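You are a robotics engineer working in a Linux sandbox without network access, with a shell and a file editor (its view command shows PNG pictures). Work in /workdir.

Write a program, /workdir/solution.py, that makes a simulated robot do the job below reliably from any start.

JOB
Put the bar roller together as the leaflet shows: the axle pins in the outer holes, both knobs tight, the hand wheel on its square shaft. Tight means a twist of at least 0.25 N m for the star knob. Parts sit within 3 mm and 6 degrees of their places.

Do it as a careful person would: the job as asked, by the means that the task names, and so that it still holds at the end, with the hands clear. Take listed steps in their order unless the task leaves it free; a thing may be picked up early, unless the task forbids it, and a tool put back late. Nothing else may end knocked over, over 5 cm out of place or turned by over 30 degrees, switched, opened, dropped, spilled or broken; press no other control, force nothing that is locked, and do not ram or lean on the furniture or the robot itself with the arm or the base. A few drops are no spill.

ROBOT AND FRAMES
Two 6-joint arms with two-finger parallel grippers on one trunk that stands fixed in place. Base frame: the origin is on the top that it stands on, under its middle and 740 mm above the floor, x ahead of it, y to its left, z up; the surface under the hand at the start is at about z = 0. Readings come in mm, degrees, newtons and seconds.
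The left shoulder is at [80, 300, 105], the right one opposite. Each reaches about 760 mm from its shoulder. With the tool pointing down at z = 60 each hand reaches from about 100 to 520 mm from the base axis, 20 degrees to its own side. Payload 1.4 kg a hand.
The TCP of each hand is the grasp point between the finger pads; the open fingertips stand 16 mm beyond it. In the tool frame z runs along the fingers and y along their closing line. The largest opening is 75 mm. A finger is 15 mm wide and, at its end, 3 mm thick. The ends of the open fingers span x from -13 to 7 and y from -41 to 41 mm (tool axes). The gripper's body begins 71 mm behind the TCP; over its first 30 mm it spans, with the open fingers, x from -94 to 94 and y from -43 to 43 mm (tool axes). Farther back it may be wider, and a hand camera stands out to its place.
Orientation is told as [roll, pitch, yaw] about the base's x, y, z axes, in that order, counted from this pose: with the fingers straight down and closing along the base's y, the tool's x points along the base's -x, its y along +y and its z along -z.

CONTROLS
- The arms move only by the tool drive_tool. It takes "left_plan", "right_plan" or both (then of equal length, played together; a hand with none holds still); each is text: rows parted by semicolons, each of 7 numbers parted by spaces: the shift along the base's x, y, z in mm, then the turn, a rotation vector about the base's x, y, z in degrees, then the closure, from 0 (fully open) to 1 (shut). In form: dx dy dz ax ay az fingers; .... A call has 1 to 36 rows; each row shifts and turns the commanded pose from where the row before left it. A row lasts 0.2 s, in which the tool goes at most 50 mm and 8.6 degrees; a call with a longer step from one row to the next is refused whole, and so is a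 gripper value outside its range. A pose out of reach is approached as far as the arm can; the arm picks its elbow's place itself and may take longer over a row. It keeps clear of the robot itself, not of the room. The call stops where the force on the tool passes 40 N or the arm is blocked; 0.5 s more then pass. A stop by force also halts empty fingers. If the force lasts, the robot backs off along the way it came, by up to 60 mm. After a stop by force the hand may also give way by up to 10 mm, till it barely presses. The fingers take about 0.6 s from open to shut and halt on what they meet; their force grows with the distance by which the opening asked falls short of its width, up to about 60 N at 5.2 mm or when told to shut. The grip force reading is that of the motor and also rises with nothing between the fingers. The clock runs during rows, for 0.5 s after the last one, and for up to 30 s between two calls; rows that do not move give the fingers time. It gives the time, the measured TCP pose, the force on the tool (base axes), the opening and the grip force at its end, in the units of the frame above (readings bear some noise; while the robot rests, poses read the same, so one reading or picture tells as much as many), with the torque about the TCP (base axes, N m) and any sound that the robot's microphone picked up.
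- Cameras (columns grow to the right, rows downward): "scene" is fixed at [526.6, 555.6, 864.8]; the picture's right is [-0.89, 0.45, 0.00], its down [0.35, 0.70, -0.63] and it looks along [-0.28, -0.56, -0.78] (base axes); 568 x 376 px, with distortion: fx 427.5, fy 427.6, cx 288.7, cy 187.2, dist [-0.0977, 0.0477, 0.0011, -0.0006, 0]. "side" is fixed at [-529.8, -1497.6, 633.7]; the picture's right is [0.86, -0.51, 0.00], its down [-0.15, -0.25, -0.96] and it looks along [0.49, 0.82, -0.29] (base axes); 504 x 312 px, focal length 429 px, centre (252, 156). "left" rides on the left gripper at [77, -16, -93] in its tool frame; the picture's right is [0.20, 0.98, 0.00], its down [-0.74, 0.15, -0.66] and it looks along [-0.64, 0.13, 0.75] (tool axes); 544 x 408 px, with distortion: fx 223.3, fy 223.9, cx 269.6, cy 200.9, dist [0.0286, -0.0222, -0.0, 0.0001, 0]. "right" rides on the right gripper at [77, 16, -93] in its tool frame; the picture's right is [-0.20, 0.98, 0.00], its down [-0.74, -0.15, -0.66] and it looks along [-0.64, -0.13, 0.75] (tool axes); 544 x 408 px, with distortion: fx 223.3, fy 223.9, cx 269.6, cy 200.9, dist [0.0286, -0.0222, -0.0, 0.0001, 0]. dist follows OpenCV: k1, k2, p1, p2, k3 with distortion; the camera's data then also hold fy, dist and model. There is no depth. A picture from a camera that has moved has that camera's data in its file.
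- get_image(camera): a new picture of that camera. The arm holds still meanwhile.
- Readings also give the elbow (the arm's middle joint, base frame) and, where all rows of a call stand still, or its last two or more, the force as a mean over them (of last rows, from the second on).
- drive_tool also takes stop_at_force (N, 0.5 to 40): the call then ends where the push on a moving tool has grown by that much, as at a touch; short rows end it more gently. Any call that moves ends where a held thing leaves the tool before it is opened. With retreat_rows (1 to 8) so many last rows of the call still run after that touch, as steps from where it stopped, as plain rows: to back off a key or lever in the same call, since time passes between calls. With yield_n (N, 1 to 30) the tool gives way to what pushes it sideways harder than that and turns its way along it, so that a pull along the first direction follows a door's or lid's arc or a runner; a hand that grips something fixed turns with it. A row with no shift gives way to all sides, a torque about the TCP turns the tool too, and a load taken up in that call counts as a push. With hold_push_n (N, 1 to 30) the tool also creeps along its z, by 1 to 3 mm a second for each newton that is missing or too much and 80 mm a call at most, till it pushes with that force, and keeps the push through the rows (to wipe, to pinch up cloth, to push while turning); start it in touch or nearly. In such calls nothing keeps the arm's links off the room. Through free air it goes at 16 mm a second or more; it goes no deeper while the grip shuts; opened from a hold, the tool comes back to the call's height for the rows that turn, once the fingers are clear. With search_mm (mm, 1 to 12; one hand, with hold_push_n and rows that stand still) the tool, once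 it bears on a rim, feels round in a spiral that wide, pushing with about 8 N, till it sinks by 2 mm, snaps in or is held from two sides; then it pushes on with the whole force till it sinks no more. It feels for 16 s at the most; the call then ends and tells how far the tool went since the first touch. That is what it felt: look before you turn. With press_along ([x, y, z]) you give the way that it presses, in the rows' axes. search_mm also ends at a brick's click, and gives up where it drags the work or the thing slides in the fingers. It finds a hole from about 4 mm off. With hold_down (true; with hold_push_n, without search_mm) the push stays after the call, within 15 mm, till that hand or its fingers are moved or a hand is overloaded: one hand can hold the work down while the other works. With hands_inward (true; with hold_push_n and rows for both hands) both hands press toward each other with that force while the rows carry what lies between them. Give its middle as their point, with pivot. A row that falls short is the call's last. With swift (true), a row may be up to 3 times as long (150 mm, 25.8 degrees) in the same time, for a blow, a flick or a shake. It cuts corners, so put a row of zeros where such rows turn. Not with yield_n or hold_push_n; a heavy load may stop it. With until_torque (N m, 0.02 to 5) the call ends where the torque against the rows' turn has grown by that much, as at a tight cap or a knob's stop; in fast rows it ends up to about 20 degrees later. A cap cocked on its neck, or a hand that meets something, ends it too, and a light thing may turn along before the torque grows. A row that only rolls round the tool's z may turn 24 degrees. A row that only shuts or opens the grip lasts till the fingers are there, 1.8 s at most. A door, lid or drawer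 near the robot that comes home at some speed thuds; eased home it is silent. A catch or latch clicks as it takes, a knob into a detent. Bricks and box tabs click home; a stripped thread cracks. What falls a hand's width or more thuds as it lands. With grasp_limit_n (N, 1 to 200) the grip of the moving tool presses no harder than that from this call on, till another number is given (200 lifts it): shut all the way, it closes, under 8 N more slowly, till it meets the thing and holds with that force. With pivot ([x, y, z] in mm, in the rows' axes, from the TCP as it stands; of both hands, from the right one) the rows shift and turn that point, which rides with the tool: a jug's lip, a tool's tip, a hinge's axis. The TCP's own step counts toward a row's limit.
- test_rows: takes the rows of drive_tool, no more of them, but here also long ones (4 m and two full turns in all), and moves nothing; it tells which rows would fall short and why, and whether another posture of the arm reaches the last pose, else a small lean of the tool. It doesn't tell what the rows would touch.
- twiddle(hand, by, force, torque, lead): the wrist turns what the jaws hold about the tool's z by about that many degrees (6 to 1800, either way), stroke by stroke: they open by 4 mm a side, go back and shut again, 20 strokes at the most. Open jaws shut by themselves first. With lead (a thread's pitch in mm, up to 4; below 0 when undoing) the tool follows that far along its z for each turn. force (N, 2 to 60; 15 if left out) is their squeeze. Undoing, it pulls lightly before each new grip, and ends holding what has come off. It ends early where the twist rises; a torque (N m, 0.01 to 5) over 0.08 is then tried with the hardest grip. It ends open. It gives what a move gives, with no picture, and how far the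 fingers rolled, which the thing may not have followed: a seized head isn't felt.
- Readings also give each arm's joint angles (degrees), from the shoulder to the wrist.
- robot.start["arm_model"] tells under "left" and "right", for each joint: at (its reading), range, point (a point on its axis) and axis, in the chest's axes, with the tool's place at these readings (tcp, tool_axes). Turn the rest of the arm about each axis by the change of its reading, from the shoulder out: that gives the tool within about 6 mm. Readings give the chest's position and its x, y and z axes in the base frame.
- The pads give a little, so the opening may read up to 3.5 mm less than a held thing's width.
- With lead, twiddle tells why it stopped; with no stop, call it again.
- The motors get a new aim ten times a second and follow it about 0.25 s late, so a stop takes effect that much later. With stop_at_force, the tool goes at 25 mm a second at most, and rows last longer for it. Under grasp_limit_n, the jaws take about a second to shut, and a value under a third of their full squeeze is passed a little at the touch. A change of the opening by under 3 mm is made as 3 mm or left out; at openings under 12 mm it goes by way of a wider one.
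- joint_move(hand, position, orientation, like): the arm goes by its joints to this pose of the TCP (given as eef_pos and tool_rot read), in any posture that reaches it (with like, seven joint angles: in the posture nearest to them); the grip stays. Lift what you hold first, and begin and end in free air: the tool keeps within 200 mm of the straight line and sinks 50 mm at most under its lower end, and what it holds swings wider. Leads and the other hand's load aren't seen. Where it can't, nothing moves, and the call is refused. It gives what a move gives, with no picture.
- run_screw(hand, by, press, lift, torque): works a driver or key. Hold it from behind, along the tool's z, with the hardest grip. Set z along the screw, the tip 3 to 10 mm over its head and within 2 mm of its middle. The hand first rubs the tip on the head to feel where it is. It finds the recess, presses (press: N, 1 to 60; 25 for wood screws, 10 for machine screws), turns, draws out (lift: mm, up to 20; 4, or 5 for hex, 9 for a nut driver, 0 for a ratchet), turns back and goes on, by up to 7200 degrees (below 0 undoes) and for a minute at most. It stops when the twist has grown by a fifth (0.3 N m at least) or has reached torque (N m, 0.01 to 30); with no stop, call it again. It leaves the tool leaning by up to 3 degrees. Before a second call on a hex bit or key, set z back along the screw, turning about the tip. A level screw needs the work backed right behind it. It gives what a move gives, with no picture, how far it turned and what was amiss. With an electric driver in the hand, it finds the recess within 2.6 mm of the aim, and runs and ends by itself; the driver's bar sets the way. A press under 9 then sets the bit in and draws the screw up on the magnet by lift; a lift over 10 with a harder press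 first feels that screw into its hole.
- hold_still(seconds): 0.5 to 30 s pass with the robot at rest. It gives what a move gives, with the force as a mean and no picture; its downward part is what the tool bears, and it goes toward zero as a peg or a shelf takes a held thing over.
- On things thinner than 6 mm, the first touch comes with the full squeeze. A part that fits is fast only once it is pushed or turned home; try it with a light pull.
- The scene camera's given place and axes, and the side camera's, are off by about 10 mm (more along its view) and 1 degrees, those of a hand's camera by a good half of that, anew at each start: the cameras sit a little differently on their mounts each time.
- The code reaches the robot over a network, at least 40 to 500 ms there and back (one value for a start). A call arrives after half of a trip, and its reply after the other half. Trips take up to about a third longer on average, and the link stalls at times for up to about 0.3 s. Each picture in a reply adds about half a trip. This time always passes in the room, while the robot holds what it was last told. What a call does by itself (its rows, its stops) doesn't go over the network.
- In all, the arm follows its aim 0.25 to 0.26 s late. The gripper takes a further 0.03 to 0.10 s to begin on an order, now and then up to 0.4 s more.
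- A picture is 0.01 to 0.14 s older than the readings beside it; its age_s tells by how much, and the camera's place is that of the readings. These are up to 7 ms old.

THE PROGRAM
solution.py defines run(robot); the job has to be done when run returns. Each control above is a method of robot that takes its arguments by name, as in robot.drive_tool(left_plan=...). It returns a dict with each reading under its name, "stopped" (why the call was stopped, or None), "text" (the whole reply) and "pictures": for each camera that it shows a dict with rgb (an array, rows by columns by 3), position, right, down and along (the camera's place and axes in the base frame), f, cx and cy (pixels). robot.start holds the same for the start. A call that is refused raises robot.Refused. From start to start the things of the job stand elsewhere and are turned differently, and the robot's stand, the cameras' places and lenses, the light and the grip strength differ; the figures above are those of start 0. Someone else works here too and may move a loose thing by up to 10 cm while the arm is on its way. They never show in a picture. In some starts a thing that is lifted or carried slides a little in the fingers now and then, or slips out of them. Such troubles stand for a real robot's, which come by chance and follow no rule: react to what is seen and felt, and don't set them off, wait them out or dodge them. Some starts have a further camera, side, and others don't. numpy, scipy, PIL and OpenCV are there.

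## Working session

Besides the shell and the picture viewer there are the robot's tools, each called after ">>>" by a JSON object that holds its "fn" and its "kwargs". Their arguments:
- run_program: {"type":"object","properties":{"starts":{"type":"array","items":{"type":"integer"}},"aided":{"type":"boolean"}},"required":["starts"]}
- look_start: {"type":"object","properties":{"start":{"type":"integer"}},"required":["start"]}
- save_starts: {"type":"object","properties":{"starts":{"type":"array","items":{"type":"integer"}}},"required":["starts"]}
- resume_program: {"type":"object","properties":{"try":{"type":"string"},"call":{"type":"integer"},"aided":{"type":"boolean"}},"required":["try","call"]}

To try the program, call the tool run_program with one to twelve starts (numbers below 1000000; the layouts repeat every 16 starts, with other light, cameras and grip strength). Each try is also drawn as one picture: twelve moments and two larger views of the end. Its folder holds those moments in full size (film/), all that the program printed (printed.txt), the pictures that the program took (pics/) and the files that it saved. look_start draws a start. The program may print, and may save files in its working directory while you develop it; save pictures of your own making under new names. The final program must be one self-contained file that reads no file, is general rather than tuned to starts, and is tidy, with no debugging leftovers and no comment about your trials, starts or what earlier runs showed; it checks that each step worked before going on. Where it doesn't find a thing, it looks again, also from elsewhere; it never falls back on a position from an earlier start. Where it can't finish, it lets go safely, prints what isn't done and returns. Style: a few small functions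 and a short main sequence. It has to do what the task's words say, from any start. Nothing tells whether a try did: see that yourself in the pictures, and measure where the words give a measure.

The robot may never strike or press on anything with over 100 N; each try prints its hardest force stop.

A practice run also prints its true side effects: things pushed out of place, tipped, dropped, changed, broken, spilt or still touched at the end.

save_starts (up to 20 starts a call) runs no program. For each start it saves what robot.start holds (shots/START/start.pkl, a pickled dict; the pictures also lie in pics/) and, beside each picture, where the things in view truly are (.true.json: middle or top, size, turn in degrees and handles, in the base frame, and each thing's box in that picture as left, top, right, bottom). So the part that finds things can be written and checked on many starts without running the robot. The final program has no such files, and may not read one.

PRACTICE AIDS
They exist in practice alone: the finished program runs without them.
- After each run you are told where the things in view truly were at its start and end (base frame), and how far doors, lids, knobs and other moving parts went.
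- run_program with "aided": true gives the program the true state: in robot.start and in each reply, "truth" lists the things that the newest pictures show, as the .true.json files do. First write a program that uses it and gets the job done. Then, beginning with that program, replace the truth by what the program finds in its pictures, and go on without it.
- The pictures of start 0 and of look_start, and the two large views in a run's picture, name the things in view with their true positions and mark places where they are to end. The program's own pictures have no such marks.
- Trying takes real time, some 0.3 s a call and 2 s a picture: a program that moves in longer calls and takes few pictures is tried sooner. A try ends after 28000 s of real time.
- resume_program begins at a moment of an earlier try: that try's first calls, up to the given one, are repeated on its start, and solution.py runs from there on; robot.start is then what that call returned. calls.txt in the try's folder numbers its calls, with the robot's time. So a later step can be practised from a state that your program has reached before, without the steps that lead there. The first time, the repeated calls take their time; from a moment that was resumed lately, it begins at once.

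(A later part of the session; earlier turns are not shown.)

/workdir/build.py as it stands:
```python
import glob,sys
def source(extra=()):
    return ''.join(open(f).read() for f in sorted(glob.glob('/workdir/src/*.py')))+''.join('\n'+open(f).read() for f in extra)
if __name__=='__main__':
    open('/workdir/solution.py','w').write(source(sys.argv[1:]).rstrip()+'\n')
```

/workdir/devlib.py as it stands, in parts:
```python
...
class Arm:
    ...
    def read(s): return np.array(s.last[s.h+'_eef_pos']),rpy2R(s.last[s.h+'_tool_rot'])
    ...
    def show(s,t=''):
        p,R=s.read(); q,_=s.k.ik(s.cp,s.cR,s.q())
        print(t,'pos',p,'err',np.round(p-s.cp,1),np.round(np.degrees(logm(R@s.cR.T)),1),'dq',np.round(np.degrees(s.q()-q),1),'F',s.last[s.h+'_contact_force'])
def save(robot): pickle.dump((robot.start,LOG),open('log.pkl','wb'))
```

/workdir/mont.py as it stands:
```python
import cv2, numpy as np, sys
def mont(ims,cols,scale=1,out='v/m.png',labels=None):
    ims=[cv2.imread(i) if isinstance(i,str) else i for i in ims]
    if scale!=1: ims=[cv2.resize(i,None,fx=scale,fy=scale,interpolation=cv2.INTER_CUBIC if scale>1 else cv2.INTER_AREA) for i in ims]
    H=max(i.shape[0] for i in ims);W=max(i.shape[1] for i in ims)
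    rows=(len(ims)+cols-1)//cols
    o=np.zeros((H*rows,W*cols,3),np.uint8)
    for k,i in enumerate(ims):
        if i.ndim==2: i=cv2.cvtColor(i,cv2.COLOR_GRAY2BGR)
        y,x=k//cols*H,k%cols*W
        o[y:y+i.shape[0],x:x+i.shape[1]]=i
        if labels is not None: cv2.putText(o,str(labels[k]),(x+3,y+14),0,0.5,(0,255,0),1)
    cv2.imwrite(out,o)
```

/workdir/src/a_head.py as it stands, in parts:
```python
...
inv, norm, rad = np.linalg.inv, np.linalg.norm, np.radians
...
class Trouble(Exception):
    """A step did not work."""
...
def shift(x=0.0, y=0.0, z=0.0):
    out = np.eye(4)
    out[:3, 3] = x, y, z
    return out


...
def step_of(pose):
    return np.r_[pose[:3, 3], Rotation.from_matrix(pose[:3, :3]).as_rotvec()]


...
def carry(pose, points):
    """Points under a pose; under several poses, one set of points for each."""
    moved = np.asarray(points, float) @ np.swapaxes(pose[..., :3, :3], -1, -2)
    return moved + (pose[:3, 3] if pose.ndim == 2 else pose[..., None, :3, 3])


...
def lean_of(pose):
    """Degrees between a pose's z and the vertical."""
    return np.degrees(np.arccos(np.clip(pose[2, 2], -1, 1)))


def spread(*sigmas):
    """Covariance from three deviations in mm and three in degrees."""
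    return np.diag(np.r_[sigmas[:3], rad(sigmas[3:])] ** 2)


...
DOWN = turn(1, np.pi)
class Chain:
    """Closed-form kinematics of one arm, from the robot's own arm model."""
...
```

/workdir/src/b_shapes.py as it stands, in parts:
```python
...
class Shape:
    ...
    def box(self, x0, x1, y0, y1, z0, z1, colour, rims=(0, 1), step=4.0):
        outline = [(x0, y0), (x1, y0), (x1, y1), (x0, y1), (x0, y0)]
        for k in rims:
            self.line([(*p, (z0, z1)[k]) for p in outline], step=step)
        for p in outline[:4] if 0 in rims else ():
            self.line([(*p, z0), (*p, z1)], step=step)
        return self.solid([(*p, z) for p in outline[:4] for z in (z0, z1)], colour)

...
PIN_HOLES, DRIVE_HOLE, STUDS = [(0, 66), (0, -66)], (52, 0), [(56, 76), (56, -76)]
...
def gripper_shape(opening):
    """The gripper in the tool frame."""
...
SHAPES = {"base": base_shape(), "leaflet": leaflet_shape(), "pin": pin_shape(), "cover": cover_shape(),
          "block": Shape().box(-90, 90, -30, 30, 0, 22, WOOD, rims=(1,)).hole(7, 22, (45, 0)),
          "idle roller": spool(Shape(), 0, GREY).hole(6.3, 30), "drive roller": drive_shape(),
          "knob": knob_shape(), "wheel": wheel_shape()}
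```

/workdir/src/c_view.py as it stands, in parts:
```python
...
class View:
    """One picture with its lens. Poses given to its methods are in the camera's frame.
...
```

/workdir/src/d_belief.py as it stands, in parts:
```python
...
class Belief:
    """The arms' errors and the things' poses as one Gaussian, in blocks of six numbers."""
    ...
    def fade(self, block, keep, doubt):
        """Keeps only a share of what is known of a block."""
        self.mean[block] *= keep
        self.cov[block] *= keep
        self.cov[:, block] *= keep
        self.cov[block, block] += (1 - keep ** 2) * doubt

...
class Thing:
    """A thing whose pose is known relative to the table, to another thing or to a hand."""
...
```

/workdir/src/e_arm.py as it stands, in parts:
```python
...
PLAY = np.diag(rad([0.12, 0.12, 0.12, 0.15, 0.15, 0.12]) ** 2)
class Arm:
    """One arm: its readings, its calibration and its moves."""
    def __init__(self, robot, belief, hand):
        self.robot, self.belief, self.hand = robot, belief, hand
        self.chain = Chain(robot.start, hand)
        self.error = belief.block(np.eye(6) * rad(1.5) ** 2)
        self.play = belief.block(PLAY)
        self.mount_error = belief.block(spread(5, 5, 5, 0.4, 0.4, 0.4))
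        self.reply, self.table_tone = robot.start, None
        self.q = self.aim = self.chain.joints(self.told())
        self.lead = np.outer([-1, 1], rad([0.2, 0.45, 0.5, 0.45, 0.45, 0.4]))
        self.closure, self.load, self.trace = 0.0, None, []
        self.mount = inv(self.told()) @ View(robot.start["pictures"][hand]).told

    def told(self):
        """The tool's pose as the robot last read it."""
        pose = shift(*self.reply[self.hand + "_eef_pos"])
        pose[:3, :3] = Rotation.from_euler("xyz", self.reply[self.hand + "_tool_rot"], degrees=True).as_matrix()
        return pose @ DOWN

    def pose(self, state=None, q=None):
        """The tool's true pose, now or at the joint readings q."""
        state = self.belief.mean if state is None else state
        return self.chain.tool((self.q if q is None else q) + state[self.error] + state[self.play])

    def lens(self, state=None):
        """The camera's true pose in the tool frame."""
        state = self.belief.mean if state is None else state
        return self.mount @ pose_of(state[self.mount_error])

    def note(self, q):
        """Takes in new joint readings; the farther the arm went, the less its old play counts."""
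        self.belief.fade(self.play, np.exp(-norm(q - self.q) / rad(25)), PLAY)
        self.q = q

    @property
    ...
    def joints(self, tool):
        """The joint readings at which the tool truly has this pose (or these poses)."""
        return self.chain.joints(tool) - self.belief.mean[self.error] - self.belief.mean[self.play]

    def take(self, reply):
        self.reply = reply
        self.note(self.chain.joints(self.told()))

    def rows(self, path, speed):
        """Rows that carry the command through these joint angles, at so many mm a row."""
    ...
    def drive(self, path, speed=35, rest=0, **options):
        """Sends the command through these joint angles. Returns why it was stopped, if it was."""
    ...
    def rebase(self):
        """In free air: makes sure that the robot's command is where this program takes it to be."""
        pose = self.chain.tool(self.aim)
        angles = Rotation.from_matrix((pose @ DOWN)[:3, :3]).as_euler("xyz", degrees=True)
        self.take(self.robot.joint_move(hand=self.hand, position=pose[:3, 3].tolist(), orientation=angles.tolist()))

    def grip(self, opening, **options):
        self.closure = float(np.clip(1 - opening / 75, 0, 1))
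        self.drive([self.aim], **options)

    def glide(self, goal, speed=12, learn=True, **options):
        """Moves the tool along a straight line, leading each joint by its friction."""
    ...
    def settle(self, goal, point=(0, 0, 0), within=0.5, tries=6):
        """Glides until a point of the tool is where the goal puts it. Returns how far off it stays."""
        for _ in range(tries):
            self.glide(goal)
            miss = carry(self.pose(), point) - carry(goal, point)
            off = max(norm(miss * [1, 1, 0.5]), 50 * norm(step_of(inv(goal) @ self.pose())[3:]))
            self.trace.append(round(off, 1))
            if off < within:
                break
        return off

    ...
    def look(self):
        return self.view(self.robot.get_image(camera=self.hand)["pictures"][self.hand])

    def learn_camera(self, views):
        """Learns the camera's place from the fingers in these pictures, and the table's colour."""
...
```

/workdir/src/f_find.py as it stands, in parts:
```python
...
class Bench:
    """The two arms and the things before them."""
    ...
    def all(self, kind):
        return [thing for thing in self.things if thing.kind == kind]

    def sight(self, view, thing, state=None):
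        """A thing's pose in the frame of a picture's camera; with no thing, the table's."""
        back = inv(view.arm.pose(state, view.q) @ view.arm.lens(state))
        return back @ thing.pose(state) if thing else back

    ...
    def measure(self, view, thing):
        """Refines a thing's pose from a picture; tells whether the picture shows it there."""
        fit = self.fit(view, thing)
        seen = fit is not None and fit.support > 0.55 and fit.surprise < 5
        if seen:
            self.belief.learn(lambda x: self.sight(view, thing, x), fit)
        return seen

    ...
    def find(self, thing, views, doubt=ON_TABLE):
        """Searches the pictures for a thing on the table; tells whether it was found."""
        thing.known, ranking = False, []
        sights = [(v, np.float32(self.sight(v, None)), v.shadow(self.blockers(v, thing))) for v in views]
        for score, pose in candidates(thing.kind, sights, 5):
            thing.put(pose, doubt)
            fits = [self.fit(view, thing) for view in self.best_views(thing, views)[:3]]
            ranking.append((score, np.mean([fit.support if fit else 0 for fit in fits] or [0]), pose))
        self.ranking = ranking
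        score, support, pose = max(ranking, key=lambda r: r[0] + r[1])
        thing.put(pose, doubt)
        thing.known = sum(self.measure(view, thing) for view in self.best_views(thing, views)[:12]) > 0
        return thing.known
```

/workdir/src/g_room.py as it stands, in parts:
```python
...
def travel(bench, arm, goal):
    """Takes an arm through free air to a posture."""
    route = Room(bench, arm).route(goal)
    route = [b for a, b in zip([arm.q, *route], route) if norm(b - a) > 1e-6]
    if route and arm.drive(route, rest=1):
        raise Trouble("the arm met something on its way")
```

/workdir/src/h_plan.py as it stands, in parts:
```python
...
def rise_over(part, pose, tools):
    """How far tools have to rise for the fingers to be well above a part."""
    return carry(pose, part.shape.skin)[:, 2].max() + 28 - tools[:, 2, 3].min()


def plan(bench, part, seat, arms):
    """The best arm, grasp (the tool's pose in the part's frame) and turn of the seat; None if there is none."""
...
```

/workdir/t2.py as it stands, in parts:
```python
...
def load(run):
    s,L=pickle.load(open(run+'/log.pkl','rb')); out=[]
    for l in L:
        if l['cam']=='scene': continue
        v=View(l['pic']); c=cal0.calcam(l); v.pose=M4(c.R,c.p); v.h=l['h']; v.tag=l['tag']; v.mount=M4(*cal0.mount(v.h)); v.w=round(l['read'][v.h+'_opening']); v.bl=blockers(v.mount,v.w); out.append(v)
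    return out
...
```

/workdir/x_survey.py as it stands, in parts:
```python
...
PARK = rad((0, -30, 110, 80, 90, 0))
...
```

```bash
cd /workdir && python3 - <<'E'
import re
p='src/e_arm.py'; s=open(p).read()
s=s.replace("self.q = self.aim = self.chain.joints(self.told())","self.q = self.aim = self.played = self.chain.joints(self.told())")
s=s.replace('''        """Takes in new joint readings; the farther the arm went, the less its old play counts."""
        self.belief.fade(self.play, np.exp(-norm(q - self.q) / rad(25)), PLAY)
        self.q = q
''','''        """Turns to another posture; the farther it is from the last, the less the old play counts."""
        self.belief.fade(self.play, np.exp(-norm(q - self.played) / rad(25)), PLAY)
        self.played = q
''')
s=s.replace('''        self.reply = reply
        self.note(self.chain.joints(self.told()))
''','''        self.reply = reply
        self.q = self.chain.joints(self.told())
        self.note(self.q)
''')
s=s.replace("self.closure, self.load, self.trace = 0.0, None, []","self.closure, self.load = 0.0, None")
s=s.replace("            self.trace.append(round(off, 1))\n","")
open(p,'w').write(s)
p='src/f_find.py'; s=open(p).read()
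s=s.replace("        self.ranking = ranking\n","")
open(p,'w').write(s)
E
cat > src/i_work.py <<'E'


# ---------------------------------------------------------------- handling parts

SURVEY = rad([(-7, -1, 82, 79, 88, 39), (-11, -11, 82, 79, 84, 80), (1, -19, 99, 81, 85, 77),
              (19, -11, 82, 79, 84, 80), (25, -11, 86, 80, 90, 0), (53, -13, 92, 81, 93, -37),
              (59, -19, 99, 81, 95, -77), (38, 0, 80, 77, 93, -82), (-5, -12, 88, 80, 90, -75)])
SEATED = spread(0.3, 0.3, 1, 0.5, 0.5, 3)


def survey(bench):
    for arm in bench.arms:
        arm.rebase()
        views = []
        for q in SURVEY:
            arm.drive([q], rest=1)
            views.append(arm.look())
        arm.drive([PARK], rest=1)
        arm.learn_camera(views)
        bench.views += views
    bench.find(bench.base, bench.views, spread(20, 20, 0.3, 0.1, 0.1, 5))
    for thing in bench.things[1:10]:
        bench.find(thing, bench.views)
    for pin, x in zip(bench.all("pin"), (-20, -65)):
        pin.put(shift(x, 0, 5), spread(0.7, 0.7, 0.3, 1, 1, 1), bench.all("block")[0])


def review(bench, arm, *things):
    view = arm.look()
    return [bench.measure(view, thing) for thing in things]


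def pick(bench, part, plan):
    arm = plan.arm
    grasp = lambda rise: shift(z=rise) @ part.pose() @ plan.grasp
    rise = max(rise_over(part, part.pose(), grasp(0)[None]), 35)
    arm.grip(plan.width + SPARE)
    travel(bench, arm, arm.joints(grasp(rise)))
    for height in (rise, 0, 0):
        if not review(bench, arm, bench.base, part)[1]:
            raise Trouble(f"the {part.kind} is not where it was")
        arm.settle(grasp(height), within=0.7 + height / 20)
    held = inv(arm.pose()) @ part.pose()
    held = shift(y=-carry(held, plan.grasp[:3, 3])[1]) @ held
    arm.grip(0)
    part.put(held, spread(1, 0.3, 1, 1, 1, 2), arm, (0, 0, 0))
    arm.load = part
    review(bench, arm, part)
    arm.glide(shift(z=rise) @ arm.pose())
    review(bench, arm, part)


def set_in(bench, part, plan, seat):
    arm, job = plan.arm, JOBS[part.kind]
    tool = lambda rise: shift(z=rise) @ bench.base.pose() @ seat @ inv(part.pose()) @ arm.pose()
    placed = [t for t in bench.things if t.parent is bench.base]
    travel(bench, arm, arm.joints(tool(job.stroke + 15)))
    for rise in (12, 4, 4):
        review(bench, arm, bench.base, *placed, part)
        arm.settle(tool(job.stroke + rise), carry(inv(arm.pose()) @ part.pose(), 0 * Z))
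    for rise in (job.stroke - 6, -3):
        arm.glide(tool(rise), speed=4, learn=False)
        review(bench, arm, bench.base, *placed, part)


def let_go(bench, part, plan, seat):
    arm = plan.arm
    part.put(inv(bench.base.pose()) @ part.pose(), spread(1, 1, 2, 1, 1, 3), bench.base)
    arm.load = None
    arm.grip(plan.width + RELEASE)
    review(bench, arm, bench.base, part)
    arm.glide(shift(z=max(rise_over(part, part.pose(), arm.pose()[None]), 35)) @ arm.pose(), learn=False)
    arm.rebase()
    review(bench, arm, bench.base, part)


def install(bench, kind, at):
    seat = shift(*at, JOBS[kind].height)
    loose = [t for t in bench.all(kind) if t.parent is not bench.base]
    plans = [(plan(bench, part, bench.base.pose() @ seat, bench.arms), part) for part in loose]
    best, part = min((p for p in plans if p[0]), key=lambda p: p[0].cost)
    seat = inv(bench.base.pose()) @ best.seat
    for arm in bench.arms:
        if arm is not best.arm and norm(arm.aim - PARK) > 0.01:
            travel(bench, arm, PARK)
    pick(bench, part, best)
    set_in(bench, part, best, seat)
    let_go(bench, part, best, seat)


STEPS = [*(("pin", at) for at in PIN_HOLES), *(("idle roller", at) for at in PIN_HOLES), ("drive roller", DRIVE_HOLE),
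         ("cover", (0, 0))]
E
cat > src/z_main.py <<'E'


def run(robot):
    bench = Bench(robot)
    survey(bench)
    for kind, at in STEPS:
        install(bench, kind, at)
E
cat > x_dev.py <<'E'
# ---- development harness (not part of the final program)
import pickle, time, traceback, sys, copy
np.set_printoptions(precision=1, suppress=True, linewidth=200)
D6 = np.array([1, 1, 1, 57.3, 57.3, 57.3])
class Dev:
    n = 0; lines = []; fits = []; views = {}; bench = None; t = 0; calls = []
def say(*a):
    Dev.lines.append(f'[{Dev.n} {Dev.t:.0f}s] ' + ' '.join(str(x) for x in a))
class Rec:
    def __init__(s, robot): s._r = robot; s.start = robot.start; s.Refused = robot.Refused
    def __getattr__(s, name):
        f = getattr(s._r, name)
        def call(**kw):
            r = f(**kw); Dev.n += 1; Dev.t = r.get('time', Dev.t)
            odd = [l for l in r['text'].split('\n') if ':' not in l or any(w in l for w in ('reach', 'stop', 'sound', 'short', 'heard', 'turned', 'roll'))]
            if odd and name != 'get_image': say('!!', name, odd)
            Dev.calls.append((Dev.n, name, kw, {k: v for k, v in r.items() if k != 'pictures'}))
            return r
        return call
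def _wrap(owner, name, after, before=None):
    f = getattr(owner, name) if isinstance(owner, type) else owner[name]
    def g(*a, **k):
        if before: before(*a, **k)
        r = f(*a, **k)
        if after: after(r, *a, **k)
        return r
    if isinstance(owner, type): setattr(owner, name, g)
    else: owner[name] = g
def _view(v, arm, picture):
    v.n = Dev.n; Dev.views[v.n] = ({k: x for k, x in picture.items() if k != 'rgb'}, arm.hand, arm.opening, arm.table_tone)
_wrap(Arm, 'view', _view)
def _rel(b, t):
    if t.parent in b.arms: return 'inhand %s onbase %s' % (step_of(inv(t.parent.pose()) @ t.pose() @ DOWN) * D6, step_of(inv(b.base.pose()) @ t.pose()) * D6)
    return ('onbase %s' % (step_of(inv(b.base.pose()) @ t.pose()) * D6)) if t.parent is b.base else str(step_of(t.pose()) * D6)
_fit0 = Bench.fit
def _fit(b, view, t):
    e = b.sight(view, t); f = _fit0(b, view, t); Dev.last = (e, f); return f
Bench.fit = _fit
def _measure(r, b, view, t, *a, **k):
    e, f = Dev.last
    Dev.fits.append((view.n, t.kind, e, f and f.pose, b.sight(view, t), r, [(o.kind, b.sight(view, o)) for o in b.things if o.known and o is not t], inv(view.arm.lens())))
    if view.n == Dev.n and (f or r): say('  ', t.kind, 'ok' if r else 'NO', f and 'sup %.2f sur %.1f n %d moved %s' % (f.support, f.surprise, f.count, step_of(inv(e) @ b.sight(view, t)) * D6), _rel(b, t) if t is not b.base else '')
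_wrap(Bench, 'measure', _measure)
_wrap(Bench, 'find', lambda r, b, t, *a, **k: say('find', t.kind, r, t.known and _rel(b, t)))
def _glide(r, arm, goal, *a, **k):
    say('   glide', arm.hand[0], 'miss', (arm.pose() - goal)[:3, 3], (step_of(inv(goal) @ arm.pose()) * D6)[3:], 'F', arm.reply[arm.hand + '_contact_force'], 'op', arm.opening, k or '')
_wrap(Arm, 'glide', _glide)
_wrap(Arm, 'grip', lambda r, arm, o, **k: say('grip', arm.hand, o, '->', arm.opening, arm.reply[arm.hand + '_finger_force']))
_wrap(globals(), 'travel', lambda r, b, arm, goal, *a: say('travel', arm.hand, np.degrees(goal), arm.pose()[:3, 3]))
_wrap(globals(), 'plan', lambda p, b, part, *a, **k: say('plan', part.kind, p and '%s %.1f tilt %.0f' % (p.arm.hand, p.cost, lean_of(DOWN @ p.grasp))))
def _check(b, *a):
    Dev.bench = b; say('STEP', *a)
    r, v = b.arms[0].robot, b.views; b.views = []
    for arm in b.arms: arm.robot = None; arm.reply = {k: x for k, x in arm.reply.items() if k != 'pictures'}
    state = dict(belief=vars(b.belief), arms=[{k: (b.things.index(x) if k == 'load' and x else x) for k, x in vars(arm).items() if k not in ('belief', 'chain')} for arm in b.arms], chains=[vars(a.chain) for a in b.arms],
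                 things=[{k: ((b.things + b.arms).index(x) if k == 'parent' and x else x) for k, x in vars(t).items() if k not in ('belief', 'shape')} for t in b.things])
    pickle.dump(state, open(f'ck{Dev.n}.pkl', 'wb')); b.views = v
    for arm in b.arms: arm.robot = r
_wrap(globals(), 'install', None, _check)
def restore(robot, path):
    st = pickle.load(open(path, 'rb')); b = Bench.__new__(Bench); b.belief = Belief(); b.views = []
    b.arms = [Arm.__new__(Arm) for _ in st['arms']]; b.things = [Thing.__new__(Thing) for _ in st['things']]; b.base = b.things[0]
    vars(b.belief).update(st['belief'])
    for a, d, c in zip(b.arms, st['arms'], st['chains']):
        vars(a).update(d); a.belief = b.belief; a.robot = robot; a.chain = Chain.__new__(Chain); vars(a.chain).update(c); a.load = None if d['load'] is None else b.things[d['load']]
    for t, d in zip(b.things, st['things']):
        vars(t).update(d); t.belief = b.belief; t.shape = SHAPES[t.kind]; t.parent = None if d['parent'] is None else (b.things + b.arms)[d['parent']]
    Dev.n = int(path.split('ck')[-1][:-4]); Dev.bench = b
    return b
_run = run
def run(robot):
    t0 = time.process_time()
    try: globals().get('experiment', _run)(Rec(robot))
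    except BaseException:
        say(traceback.format_exc()); print(traceback.format_exc()[-500:])
    print('calls', Dev.n, 'sim %.0f s' % Dev.t, 'cpu %.0f s' % (time.process_time() - t0))
    open('log.txt', 'w').write('\n'.join(Dev.lines) + '\n')
    pickle.dump((Dev.views, Dev.fits, Dev.calls), open('log.pkl', 'wb'))
E
python3 build.py x_dev.py && python3 -c "import solution"
```

```text
(no output)
```

>>> {"fn": "run_program", "kwargs": {"starts": [0], "aided": true}}

```text
start 0: the program ran to its end; ended at 117 s after 83 calls; force stops 0; side effects: none; picture: runs/009_start0/film.png
truly, at the start (base frame, mm): axle pin middle [202.0, 240.0, 39.0], turned -108.0 degrees; idle roller middle [332.0, 253.0, 15.0], turned -156.0 degrees; axle pin middle [188.0, 198.0, 39.0], turned -108.0 degrees; idle roller middle [451.0, -20.0, 15.0], turned -103.0 degrees; drive roller middle [203.0, -19.0, 51.0], turned 80.0 degrees; cover plate middle [304.0, -359.0, 15.0], turned -91.0 degrees; hand wheel middle [577.0, -326.0, 14.0], turned -169.0 degrees; star knob middle [435.0, -130.0, 11.0], turned 54.0 degrees; star knob middle [217.0, -253.0, 11.0], turned -2.0 degrees; axle block middle [182.0, 179.0, 11.0], turned -108.0 degrees; leaflet middle [601.0, 49.0, 133.0], turned -91.0 degrees
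truly, at the end (base frame, mm): axle pin middle [202.0, 240.0, 39.0], turned -108.0 degrees; idle roller middle [332.0, 253.0, 15.0], turned -156.0 degrees; axle pin middle [323.0, -20.0, 54.0], turned -57.0 degrees; idle roller middle [451.0, -20.0, 15.0], turned -103.0 degrees; drive roller middle [203.0, -19.0, 51.0], turned 80.0 degrees; cover plate middle [304.0, -359.0, 15.0], turned -91.0 degrees; hand wheel middle [577.0, -326.0, 14.0], turned -169.0 degrees; star knob middle [435.0, -130.0, 11.0], turned 54.0 degrees; star knob middle [217.0, -253.0, 11.0], turned -2.0 degrees; axle block middle [182.0, 179.0, 11.0], turned -108.0 degrees; leaflet middle [601.0, 49.0, 133.0], turned -91.0 degrees
bals().get('experiment', _run)(Rec(robot))
         ~~~~~~~~~~~~~~~~~~~~~~~~~~~~~~~~~^^^^^^^^^^^^
  File "solution.py", line 1080, in run
    install(bench, kind, at)
    ~~~~~~~^^^^^^^^^^^^^^^^^
  File "solution.py", line 1105, in g
    r = f(*a, **k)
  File "solution.py", line 1067, in install
    pick(bench, part, best)
    ~~~~^^^^^^^^^^^^^^^^^^^
  File "solution.py", line 1022, in pick
    raise Trouble(f"the {part.kind} is not where it was")
<run_path>.Trouble: the pin is not where it was

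calls 83 sim 117 s cpu 28 s
```

```bash
cd /workdir && wc -l solution.py src/*; cut -c1-230 runs/009_start0/log.txt | head -120; ls runs/009_start0 runs/009_start0/pics | tail -30
```

```text
  1159 solution.py
   152 src/a_head.py
   191 src/b_shapes.py
   157 src/c_view.py
    60 src/d_belief.py
   136 src/e_arm.py
   133 src/f_find.py
    97 src/g_room.py
    55 src/h_plan.py
    92 src/i_work.py
     7 src/z_main.py
  2239 total
[40 50s] find base True [313.7 -79.9  -0.    0.    0.2   0.3]
[40 50s] find leaflet True [498.8  51.9   0.   -0.    0.   -0.4]
[40 50s] find wheel True [ 571.9 -321.3   -0.     0.     0.    10.8]
[40 50s] find cover True [ 275.6 -357.9   -0.    -0.1    0.1   -0.7]
[40 50s] find block True [ 177.1  179.    -0.     0.     0.  -107.5]
[40 50s] find drive roller True [198.8 -17.6  -0.   -0.    0.1  -7.6]
[40 50s] find knob True [ 214.1 -253.    -0.     0.     0.    -1.5]
[40 50s] find knob True [ 431.3 -127.9   -0.     0.     0.    54.9]
[40 50s] find idle roller True [326.5 254.3  -0.    0.    0.    0. ]
[40 50s] find idle roller True [446.6 -17.2  -0.    0.    0.1  -0. ]
[40 50s] STEP pin (0, 66)
[40 50s] plan pin left 1.4 tilt 10
[40 50s] plan pin left 1.4 tilt 10
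[41 76s] grip left 28 -> 28.2 0.1
[42 80s] travel left [ 42.9 -25.5 129.   68.2  80.5 -46.4] [183.2 199.6 103.3]
[43 80s]    base ok sup 0.84 sur 0.5 n 109 moved [-0.7  0.1 -0.6  0.   0.1 -0. ] 
[43 80s]    pin ok sup 0.77 sur 0.4 n 68 moved [-0.1 -0.2 -0.1 -0.1 -0.2  0. ] [ 182.5  198.3    5.    -0.2    0.1 -107.5]
[44 81s]    glide l miss [-0.9  1.1 -0.7] [0.1 0.5 0.1] F [-3.9, -0.6, -1.0] op 28.2 
[45 81s]    base ok sup 0.78 sur 2.2 n 110 moved [ 0.9  0.9 -0.3  0.1 -0.   0.1] 
[45 81s]    pin ok sup 0.73 sur 0.8 n 68 moved [-0.2  0.1 -0.1  0.1  0.  -0. ] [ 182.6  198.4    5.    -0.2    0.  -107.5]
[46 83s]    glide l miss [-0.1  0.3  0.3] [ 0.1 -0.1 -0. ] F [-0.5, -1.4, 1.9] op 28.2 
[47 83s]    base ok sup 0.68 sur 0.2 n 61 moved [ 0.1  0.2 -0.2  0.   0.   0. ] 
[47 83s]    pin ok sup 0.79 sur 0.5 n 68 moved [-0.1 -0.2 -0.  -0.2  0.   0. ] [ 182.5  198.5    5.    -0.2    0.2 -107.5]
[48 84s]    glide l miss [ 0.1 -0.3 -0.9] [ 0.1  0.4 -0.1] F [-3.6, 3.0, -2.6] op 28.2 
[49 86s] grip left 0 -> 10.6 60.3
[50 86s]    pin ok sup 0.69 sur 0.6 n 20 moved [-0.   0.5  0.2  0.5  0.3 -0.2] inhand [ 9.4  0.6 54.2  0.7  9.7 15.3] onbase [-127.3  277.3    4.1    0.6   -0.4 -108. ]
[51 88s]    glide l miss [-0.4  0.8 -1. ] [ 0.  -0.1 -0. ] F [-0.4, -0.2, -2.8] op 10.6 
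[52 88s]    pin ok sup 0.90 sur 1.0 n 36 moved [ 0.1 -0.3 -0.1 -0.3 -0.2  0.1] inhand [ 9.3  0.3 54.4  1.   9.6 15.1] onbase [-128.2  278.    41.5    0.1   -0.3 -107.8]
[53 90s] travel left [49.9 29.9 71.8 67.2 88.6  8.2] [309.7 -11.1  96.1]
[54 90s]    base ok sup 0.78 sur 2.7 n 586 moved [-2.6 -0.3  1.3 -0.   0.1 -0.1] 
[54 90s]    pin ok sup 0.83 sur 0.7 n 36 moved [ 0.4  0.3 -0.1  0.2 -0.3 -0. ] inhand [ 8.8  0.5 54.5  0.8  9.3 15.2] onbase [  0.1  67.9  39.2  -0.2  -0.3 -60.1]
[55 91s]    glide l miss [0.6 1.1 2.5] [ 0.1 -0.6  0.1] F [-3.8, 5.6, -3.3] op 10.6 
[56 92s]    glide l miss [-0.6 -0.5  1.2] [-0.1 -0.  -0. ] F [-6.2, 8.6, -4.7] op 10.6 
[57 93s]    glide l miss [ 0.1  0.6 -3.2] [ 0.1  0.2 -0.1] F [0.7, -0.2, 2.2] op 10.6 
[58 94s]    glide l miss [-0.3 -0.5  2.9] [ 0.1 -0.1  0.1] F [0.9, -0.3, -0.3] op 10.6 
[59 95s]    glide l miss [ 0.5 -0.2  1.8] [ 0.  0. -0.] F [-2.2, 4.3, -0.9] op 10.6 
[60 96s]    glide l miss [ 0.2  0.4 -1.7] [ 0.   0.2 -0.2] F [2.5, -2.5, 0.9] op 10.6 
[61 96s]    base ok sup 0.79 sur 1.8 n 531 moved [ 0.5  0.2  0.9 -0.1 -0.1  0.1] 
[61 96s]    pin ok sup 0.86 sur 0.9 n 36 moved [ 0.4  0.1 -0.2  0.1 -0.2 -0.1] inhand [ 8.4  0.5 54.7  0.7  9.2 15.3] onbase [ -0.1  66.   35.8   0.1   0.1 -60. ]
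[62 97s]    glide l miss [-0.7  0.5 -2.2] [-0.1  0.2  0.1] F [5.6, -6.3, 1.2] op 10.6 
[63 97s]    glide l miss [-0.6  0.8 -2.1] [ 0.1  0.3 -0. ] F [2.6, -3.4, -1.2] op 10.6 
[64 98s]    glide l miss [ 1.   0.3 -0.6] [-0.2  0.  -0.2] F [-1.1, 0.9, -1.2] op 10.6 
[65 99s]    glide l miss [-0.1 -0.4 -0.3] [-0.1 -0.1  0.1] F [5.2, -6.4, 0.8] op 10.6 
[66 99s]    base ok sup 0.79 sur 2.0 n 519 moved [-0.8 -0.5  0.5 -0.1  0.  -0.1] 
[66 99s]    pin ok sup 0.78 sur 0.6 n 36 moved [ 0.4  0.2 -0.1  0.1 -0.2 -0. ] inhand [ 8.1  0.6 54.9  0.7  9.  15.3] onbase [  0.9  65.9  29.7   0.2  -0.3 -60. ]
[67 100s]    glide l miss [-0.4 -0.1 -1.4] [-0.1  0.2  0.1] F [-4.3, 5.6, -2.8] op 10.6 
[68 101s]    glide l miss [-0.5 -0.2  1.1] [-0.  -0.   0.1] F [-5.2, 5.3, -4.0] op 10.6 
[69 102s]    glide l miss [ 1.2 -0.3  0.3] [-0.  -0.2 -0. ] F [4.7, -5.3, 2.2] op 10.6 
[70 103s]    glide l miss [-1.5 -0.4 -1.2] [0.3 0.3 0. ] F [-2.3, 3.4, -1.6] op 10.6 
[71 104s]    glide l miss [-0.3  0.1  0.4] [0.1 0.1 0.1] F [-1.0, 1.2, -2.8] op 10.6 
[72 105s]    glide l miss [ 0.1 -0.4  4.2] [ 0.1 -0.   0.1] F [1.8, -1.1, 3.2] op 10.6 {'speed': 4, 'learn': False}
[73 105s]    base ok sup 0.77 sur 1.4 n 495 moved [ 0.4  0.4 -0.6  0.1  0.   0.1] 
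[73 105s]    pin ok sup 0.75 sur 0.6 n 37 moved [ 0.1  0.1 -0.   0.1 -0.  -0. ] inhand [ 8.   0.6 54.9  0.6  9.  15.3] onbase [ -0.3  65.   25.2  -0.1  -0.1 -60.2]
[74 107s]    glide l miss [-0.4 -0.2 20.7] [ 0.2 -1.   0.1] F [3.3, -5.0, 12.9] op 10.6 {'speed': 4, 'learn': False}
[75 107s]    base ok sup 0.78 sur 1.8 n 499 moved [ 0.5  0.5 -0.5  0.   0.   0.1] 
[75 107s]    pin ok sup 0.68 sur 1.0 n 36 moved [ 0.2  0.2 -0.   0.1 -0.1  0. ] inhand [ 7.7  0.7 55.   0.5  8.8 15.3] onbase [ -0.   64.5  24.6  -0.4  -1.2 -60.2]
[76 108s] grip left 21 -> 20.6 0.1
[77 108s]    base ok sup 0.80 sur 1.6 n 401 moved [-0.4 -0.1  0.5 -0.   0.  -0. ] 
[77 108s]    pin NO sup 0.53 sur 3.2 n 82 moved [ 0. -0.  0. -0.  0.  0.] onbase [ -0.   64.5  24.6  -0.4  -1.2 -60.2]
[78 111s]    glide l miss [0.1 0.8 1.6] [ 0.1 -0.5 -0.2] F [-2.3, 4.3, -2.9] op 20.6 {'learn': False}
[80 112s]    base ok sup 0.80 sur 1.0 n 559 moved [-0.1  0.6  0.2  0.   0.   0. ] 
[80 112s]    pin NO sup 0.51 sur 3.0 n 84 moved [ 0.  0.  0.  0. -0. -0.] onbase [ -0.   64.5  24.6  -0.4  -1.2 -60.2]
[80 112s] STEP pin (0, -66)
[80 112s] plan pin left 3.2 tilt 20
[81 113s] grip left 28 -> 27.6 0.0
[82 117s] travel left [ 28.6 -29.4 131.   75.5 108.   88.7] [196.1 239.  100.9]
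[83 117s]    pin NO sup 0.55 sur 2.0 n 68 moved [ 0. -0.  0.  0.  0.  0.] [ 196.3  241.4    5.1    0.     0.1 -107.5]
[83 117s] Traceback (most recent call last):
  File "solution.py", line 1154, in run
    try: globals().get('experiment', _run)(Rec(robot))
         ~~~~~~~~~~~~~~~~~~~~~~~~~~~~~~~~~^^^^^^^^^^^^
  File "solution.py", line 1080, in run
    install(bench, kind, at)
    ~~~~~~~^^^^^^^^^^^^^^^^^
  File "solution.py", line 1105, in g
    r = f(*a, **k)
  File "solution.py", line 1067, in install
    pick(bench, part, best)
    ~~~~^^^^^^^^^^^^^^^^^^^
  File "solution.py", line 1022, in pick
    raise Trouble(f"the {part.kind} is not where it was")
<run_path>.Trouble: the pin is not where it was

044_right.json
044_right.png
046_right.json
046_right.png
052_left.json
052_left.png
055_left.json
055_left.png
057_left.json
057_left.png
060_left.json
060_left.png
063_left.json
063_left.png
065_left.json
065_left.png
073_left.json
073_left.png
079_left.json
079_left.png
087_left.json
087_left.png
089_left.json
089_left.png
091_left.json
091_left.png
095_left.json
095_left.png
099_left.json
099_left.png
```

```bash
cd /workdir && cat > V.py <<'E'
from S import *
import sys,os,json
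class Try:
    def __init__(s,d):
        s.d=d if d.startswith('runs') else 'runs/'+d
        s.views,s.fits,s.calls=pickle.load(open(s.d+'/log.pkl','rb'))
        pics=sorted((f for f in _g.glob(s.d+'/pics/*.json') if not f.endswith('true.json')),key=lambda f:int(os.path.basename(f).split('_')[0]))
        J=[(f,json.load(open(f))) for f in pics]; s.file={}; k=len(J)-1
        for n in sorted(s.views,reverse=True):
            p,h=s.views[n][:2]
            while k>=0 and not (h in J[k][0] and np.allclose(J[k][1]['position'],p['position'],atol=.06)): k-=1
            s.file[n]=J[k][0][:-5]+'.png'; k-=1
    def view(s,n):
        p,h,op,tone=s.views[n]; v=View({**p,'rgb':cv2.imread(s.file[n])[:,:,::-1]}); v.gripper=gripper_shape(round(op)); v.hand=h; v.opening=op; return v
    def items(s,n,which=4):
        v=s.view(n); out=[]
        for f in s.fits:
            if f[0]==n:
                bl=[(v.gripper,f[7],2)]+[(SHAPES[k],p,.5) for k,p in f[6]]
                out.append((f[1],SHAPES[f[1]],f[which] if f[which] is not None else f[4],bl))
        return v,out
    def show(s,n,kinds=None,which=4,box=None,scale=2,gam=1,marks=True):
        v,it=s.items(n,which); it=[i[1:] for i in it if kinds is None or i[0] in kinds]
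        im=show(v,it if marks else [],scale,crop=False,gam=gam)
        if box: im=im[box[1]*scale:box[3]*scale,box[0]*scale:box[2]*scale]
        return im
if __name__=='__main__':
    T=Try(sys.argv[1]); ns=[int(a) for a in sys.argv[2].split(',')]; box=eval(os.environ.get('BOX','None')); sc=int(os.environ.get('SC',1 if len(ns)>2 and not box else 2))
    mont([T.show(n,box=box,scale=sc,which=int(os.environ.get('W',4)),gam=float(os.environ.get('G',1)),marks=not os.environ.get('RAW')) for n in ns],int(os.environ.get('C',min(3,len(ns)))),labels=ns)
E
BOX="(190,110,350,300)" SC=3 python3 V.py 009_start0 50,66,75,77,80,83
```

```text
Traceback (most recent call last):
  File "/workdir/V.py", line 28, in <module>
    T=Try(sys.argv[1]); ns=[int(a) for a in sys.argv[2].split(',')]; box=eval(os.environ.get('BOX','None')); sc=int(os.environ.get('SC',1 if len(ns)>2 and not box else 2))
  File "/workdir/V.py", line 7, in __init__
    pics=sorted((f for f in _g.glob(s.d+'/pics/*.json') if not f.endswith('true.json')),key=lambda f:int(os.path.basename(f).split('_')[0]))
                            ^^
NameError: name '_g' is not defined
```

View /workdir/v/m.png

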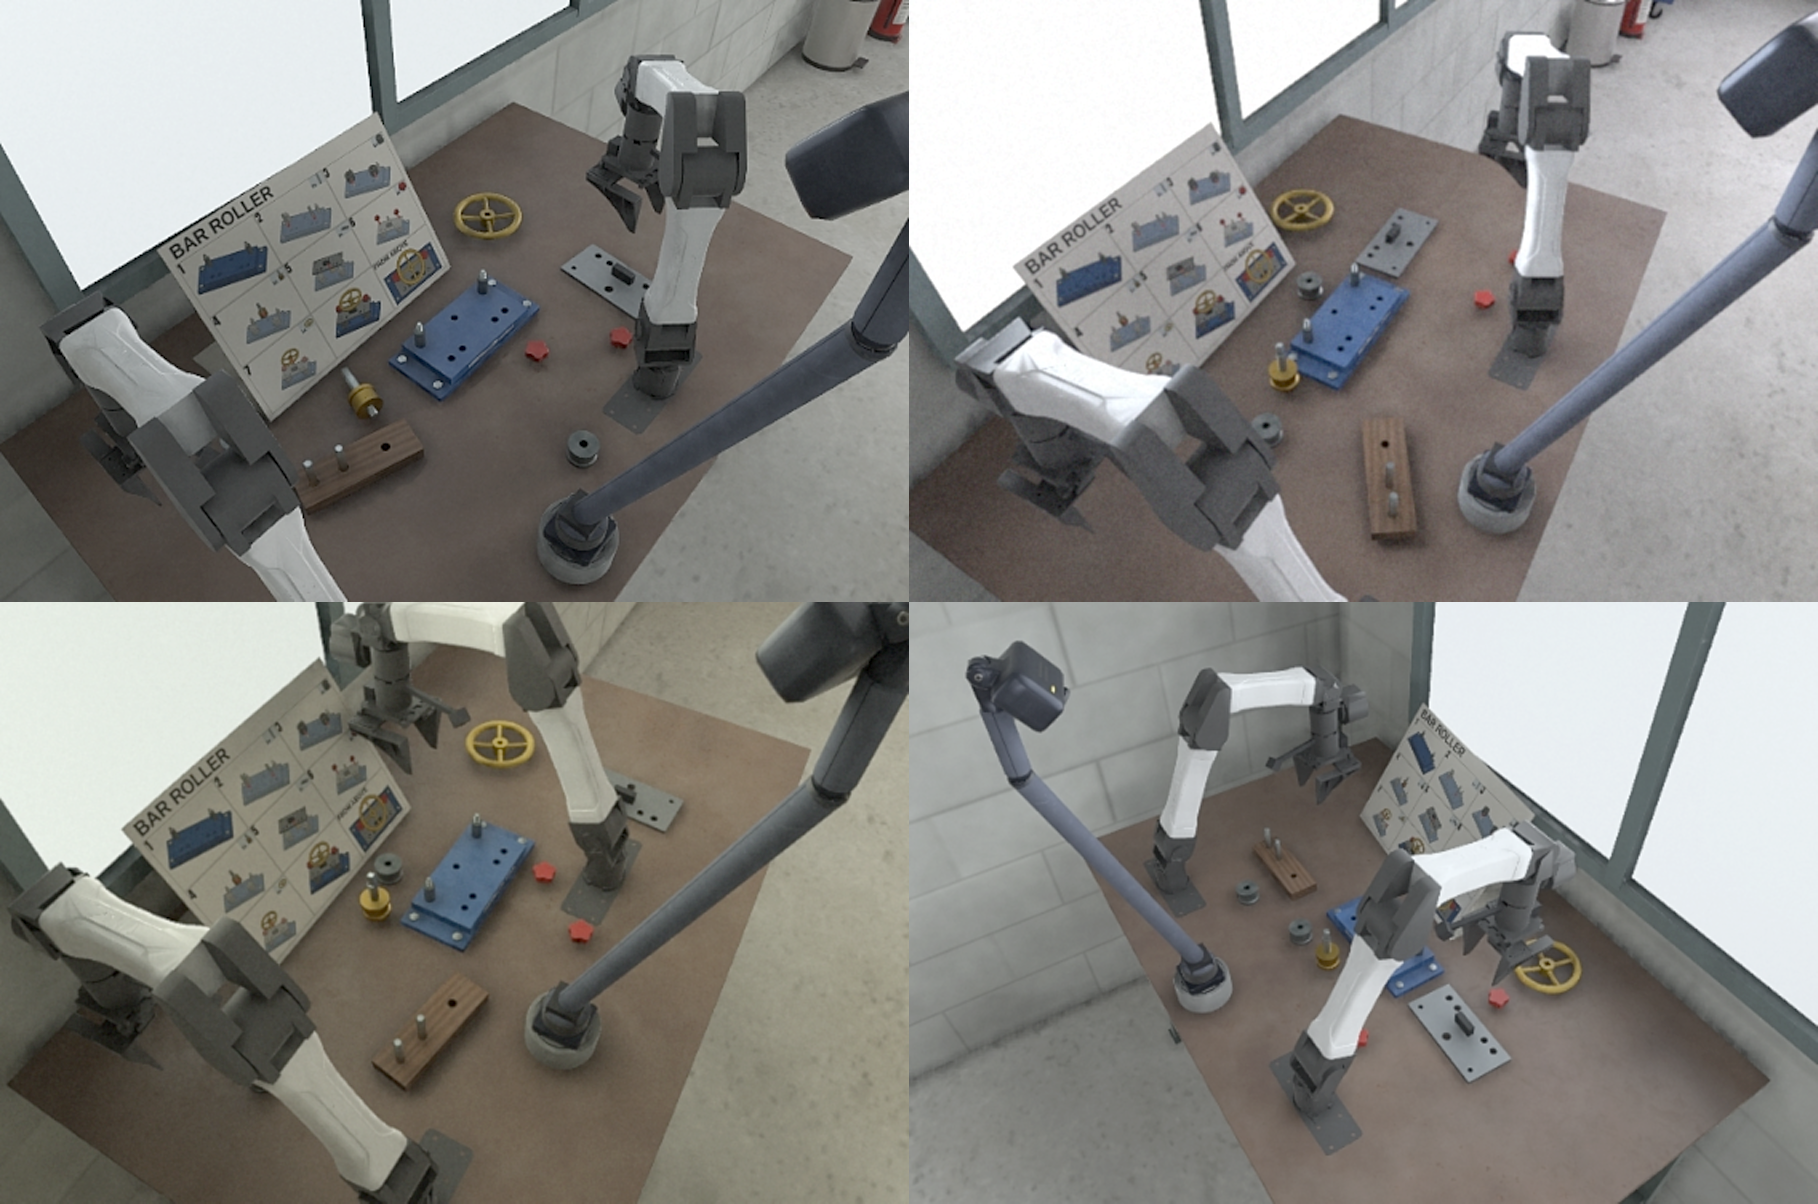

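```bash
cd /workdir && sed -i 's/^import sys,os,json/import sys,os,json,glob as _g/' V.py && BOX="(190,110,350,300)" SC=3 python3 V.py 009_start0 50,66,75,77,80,83 && echo done
```

```text
done
```

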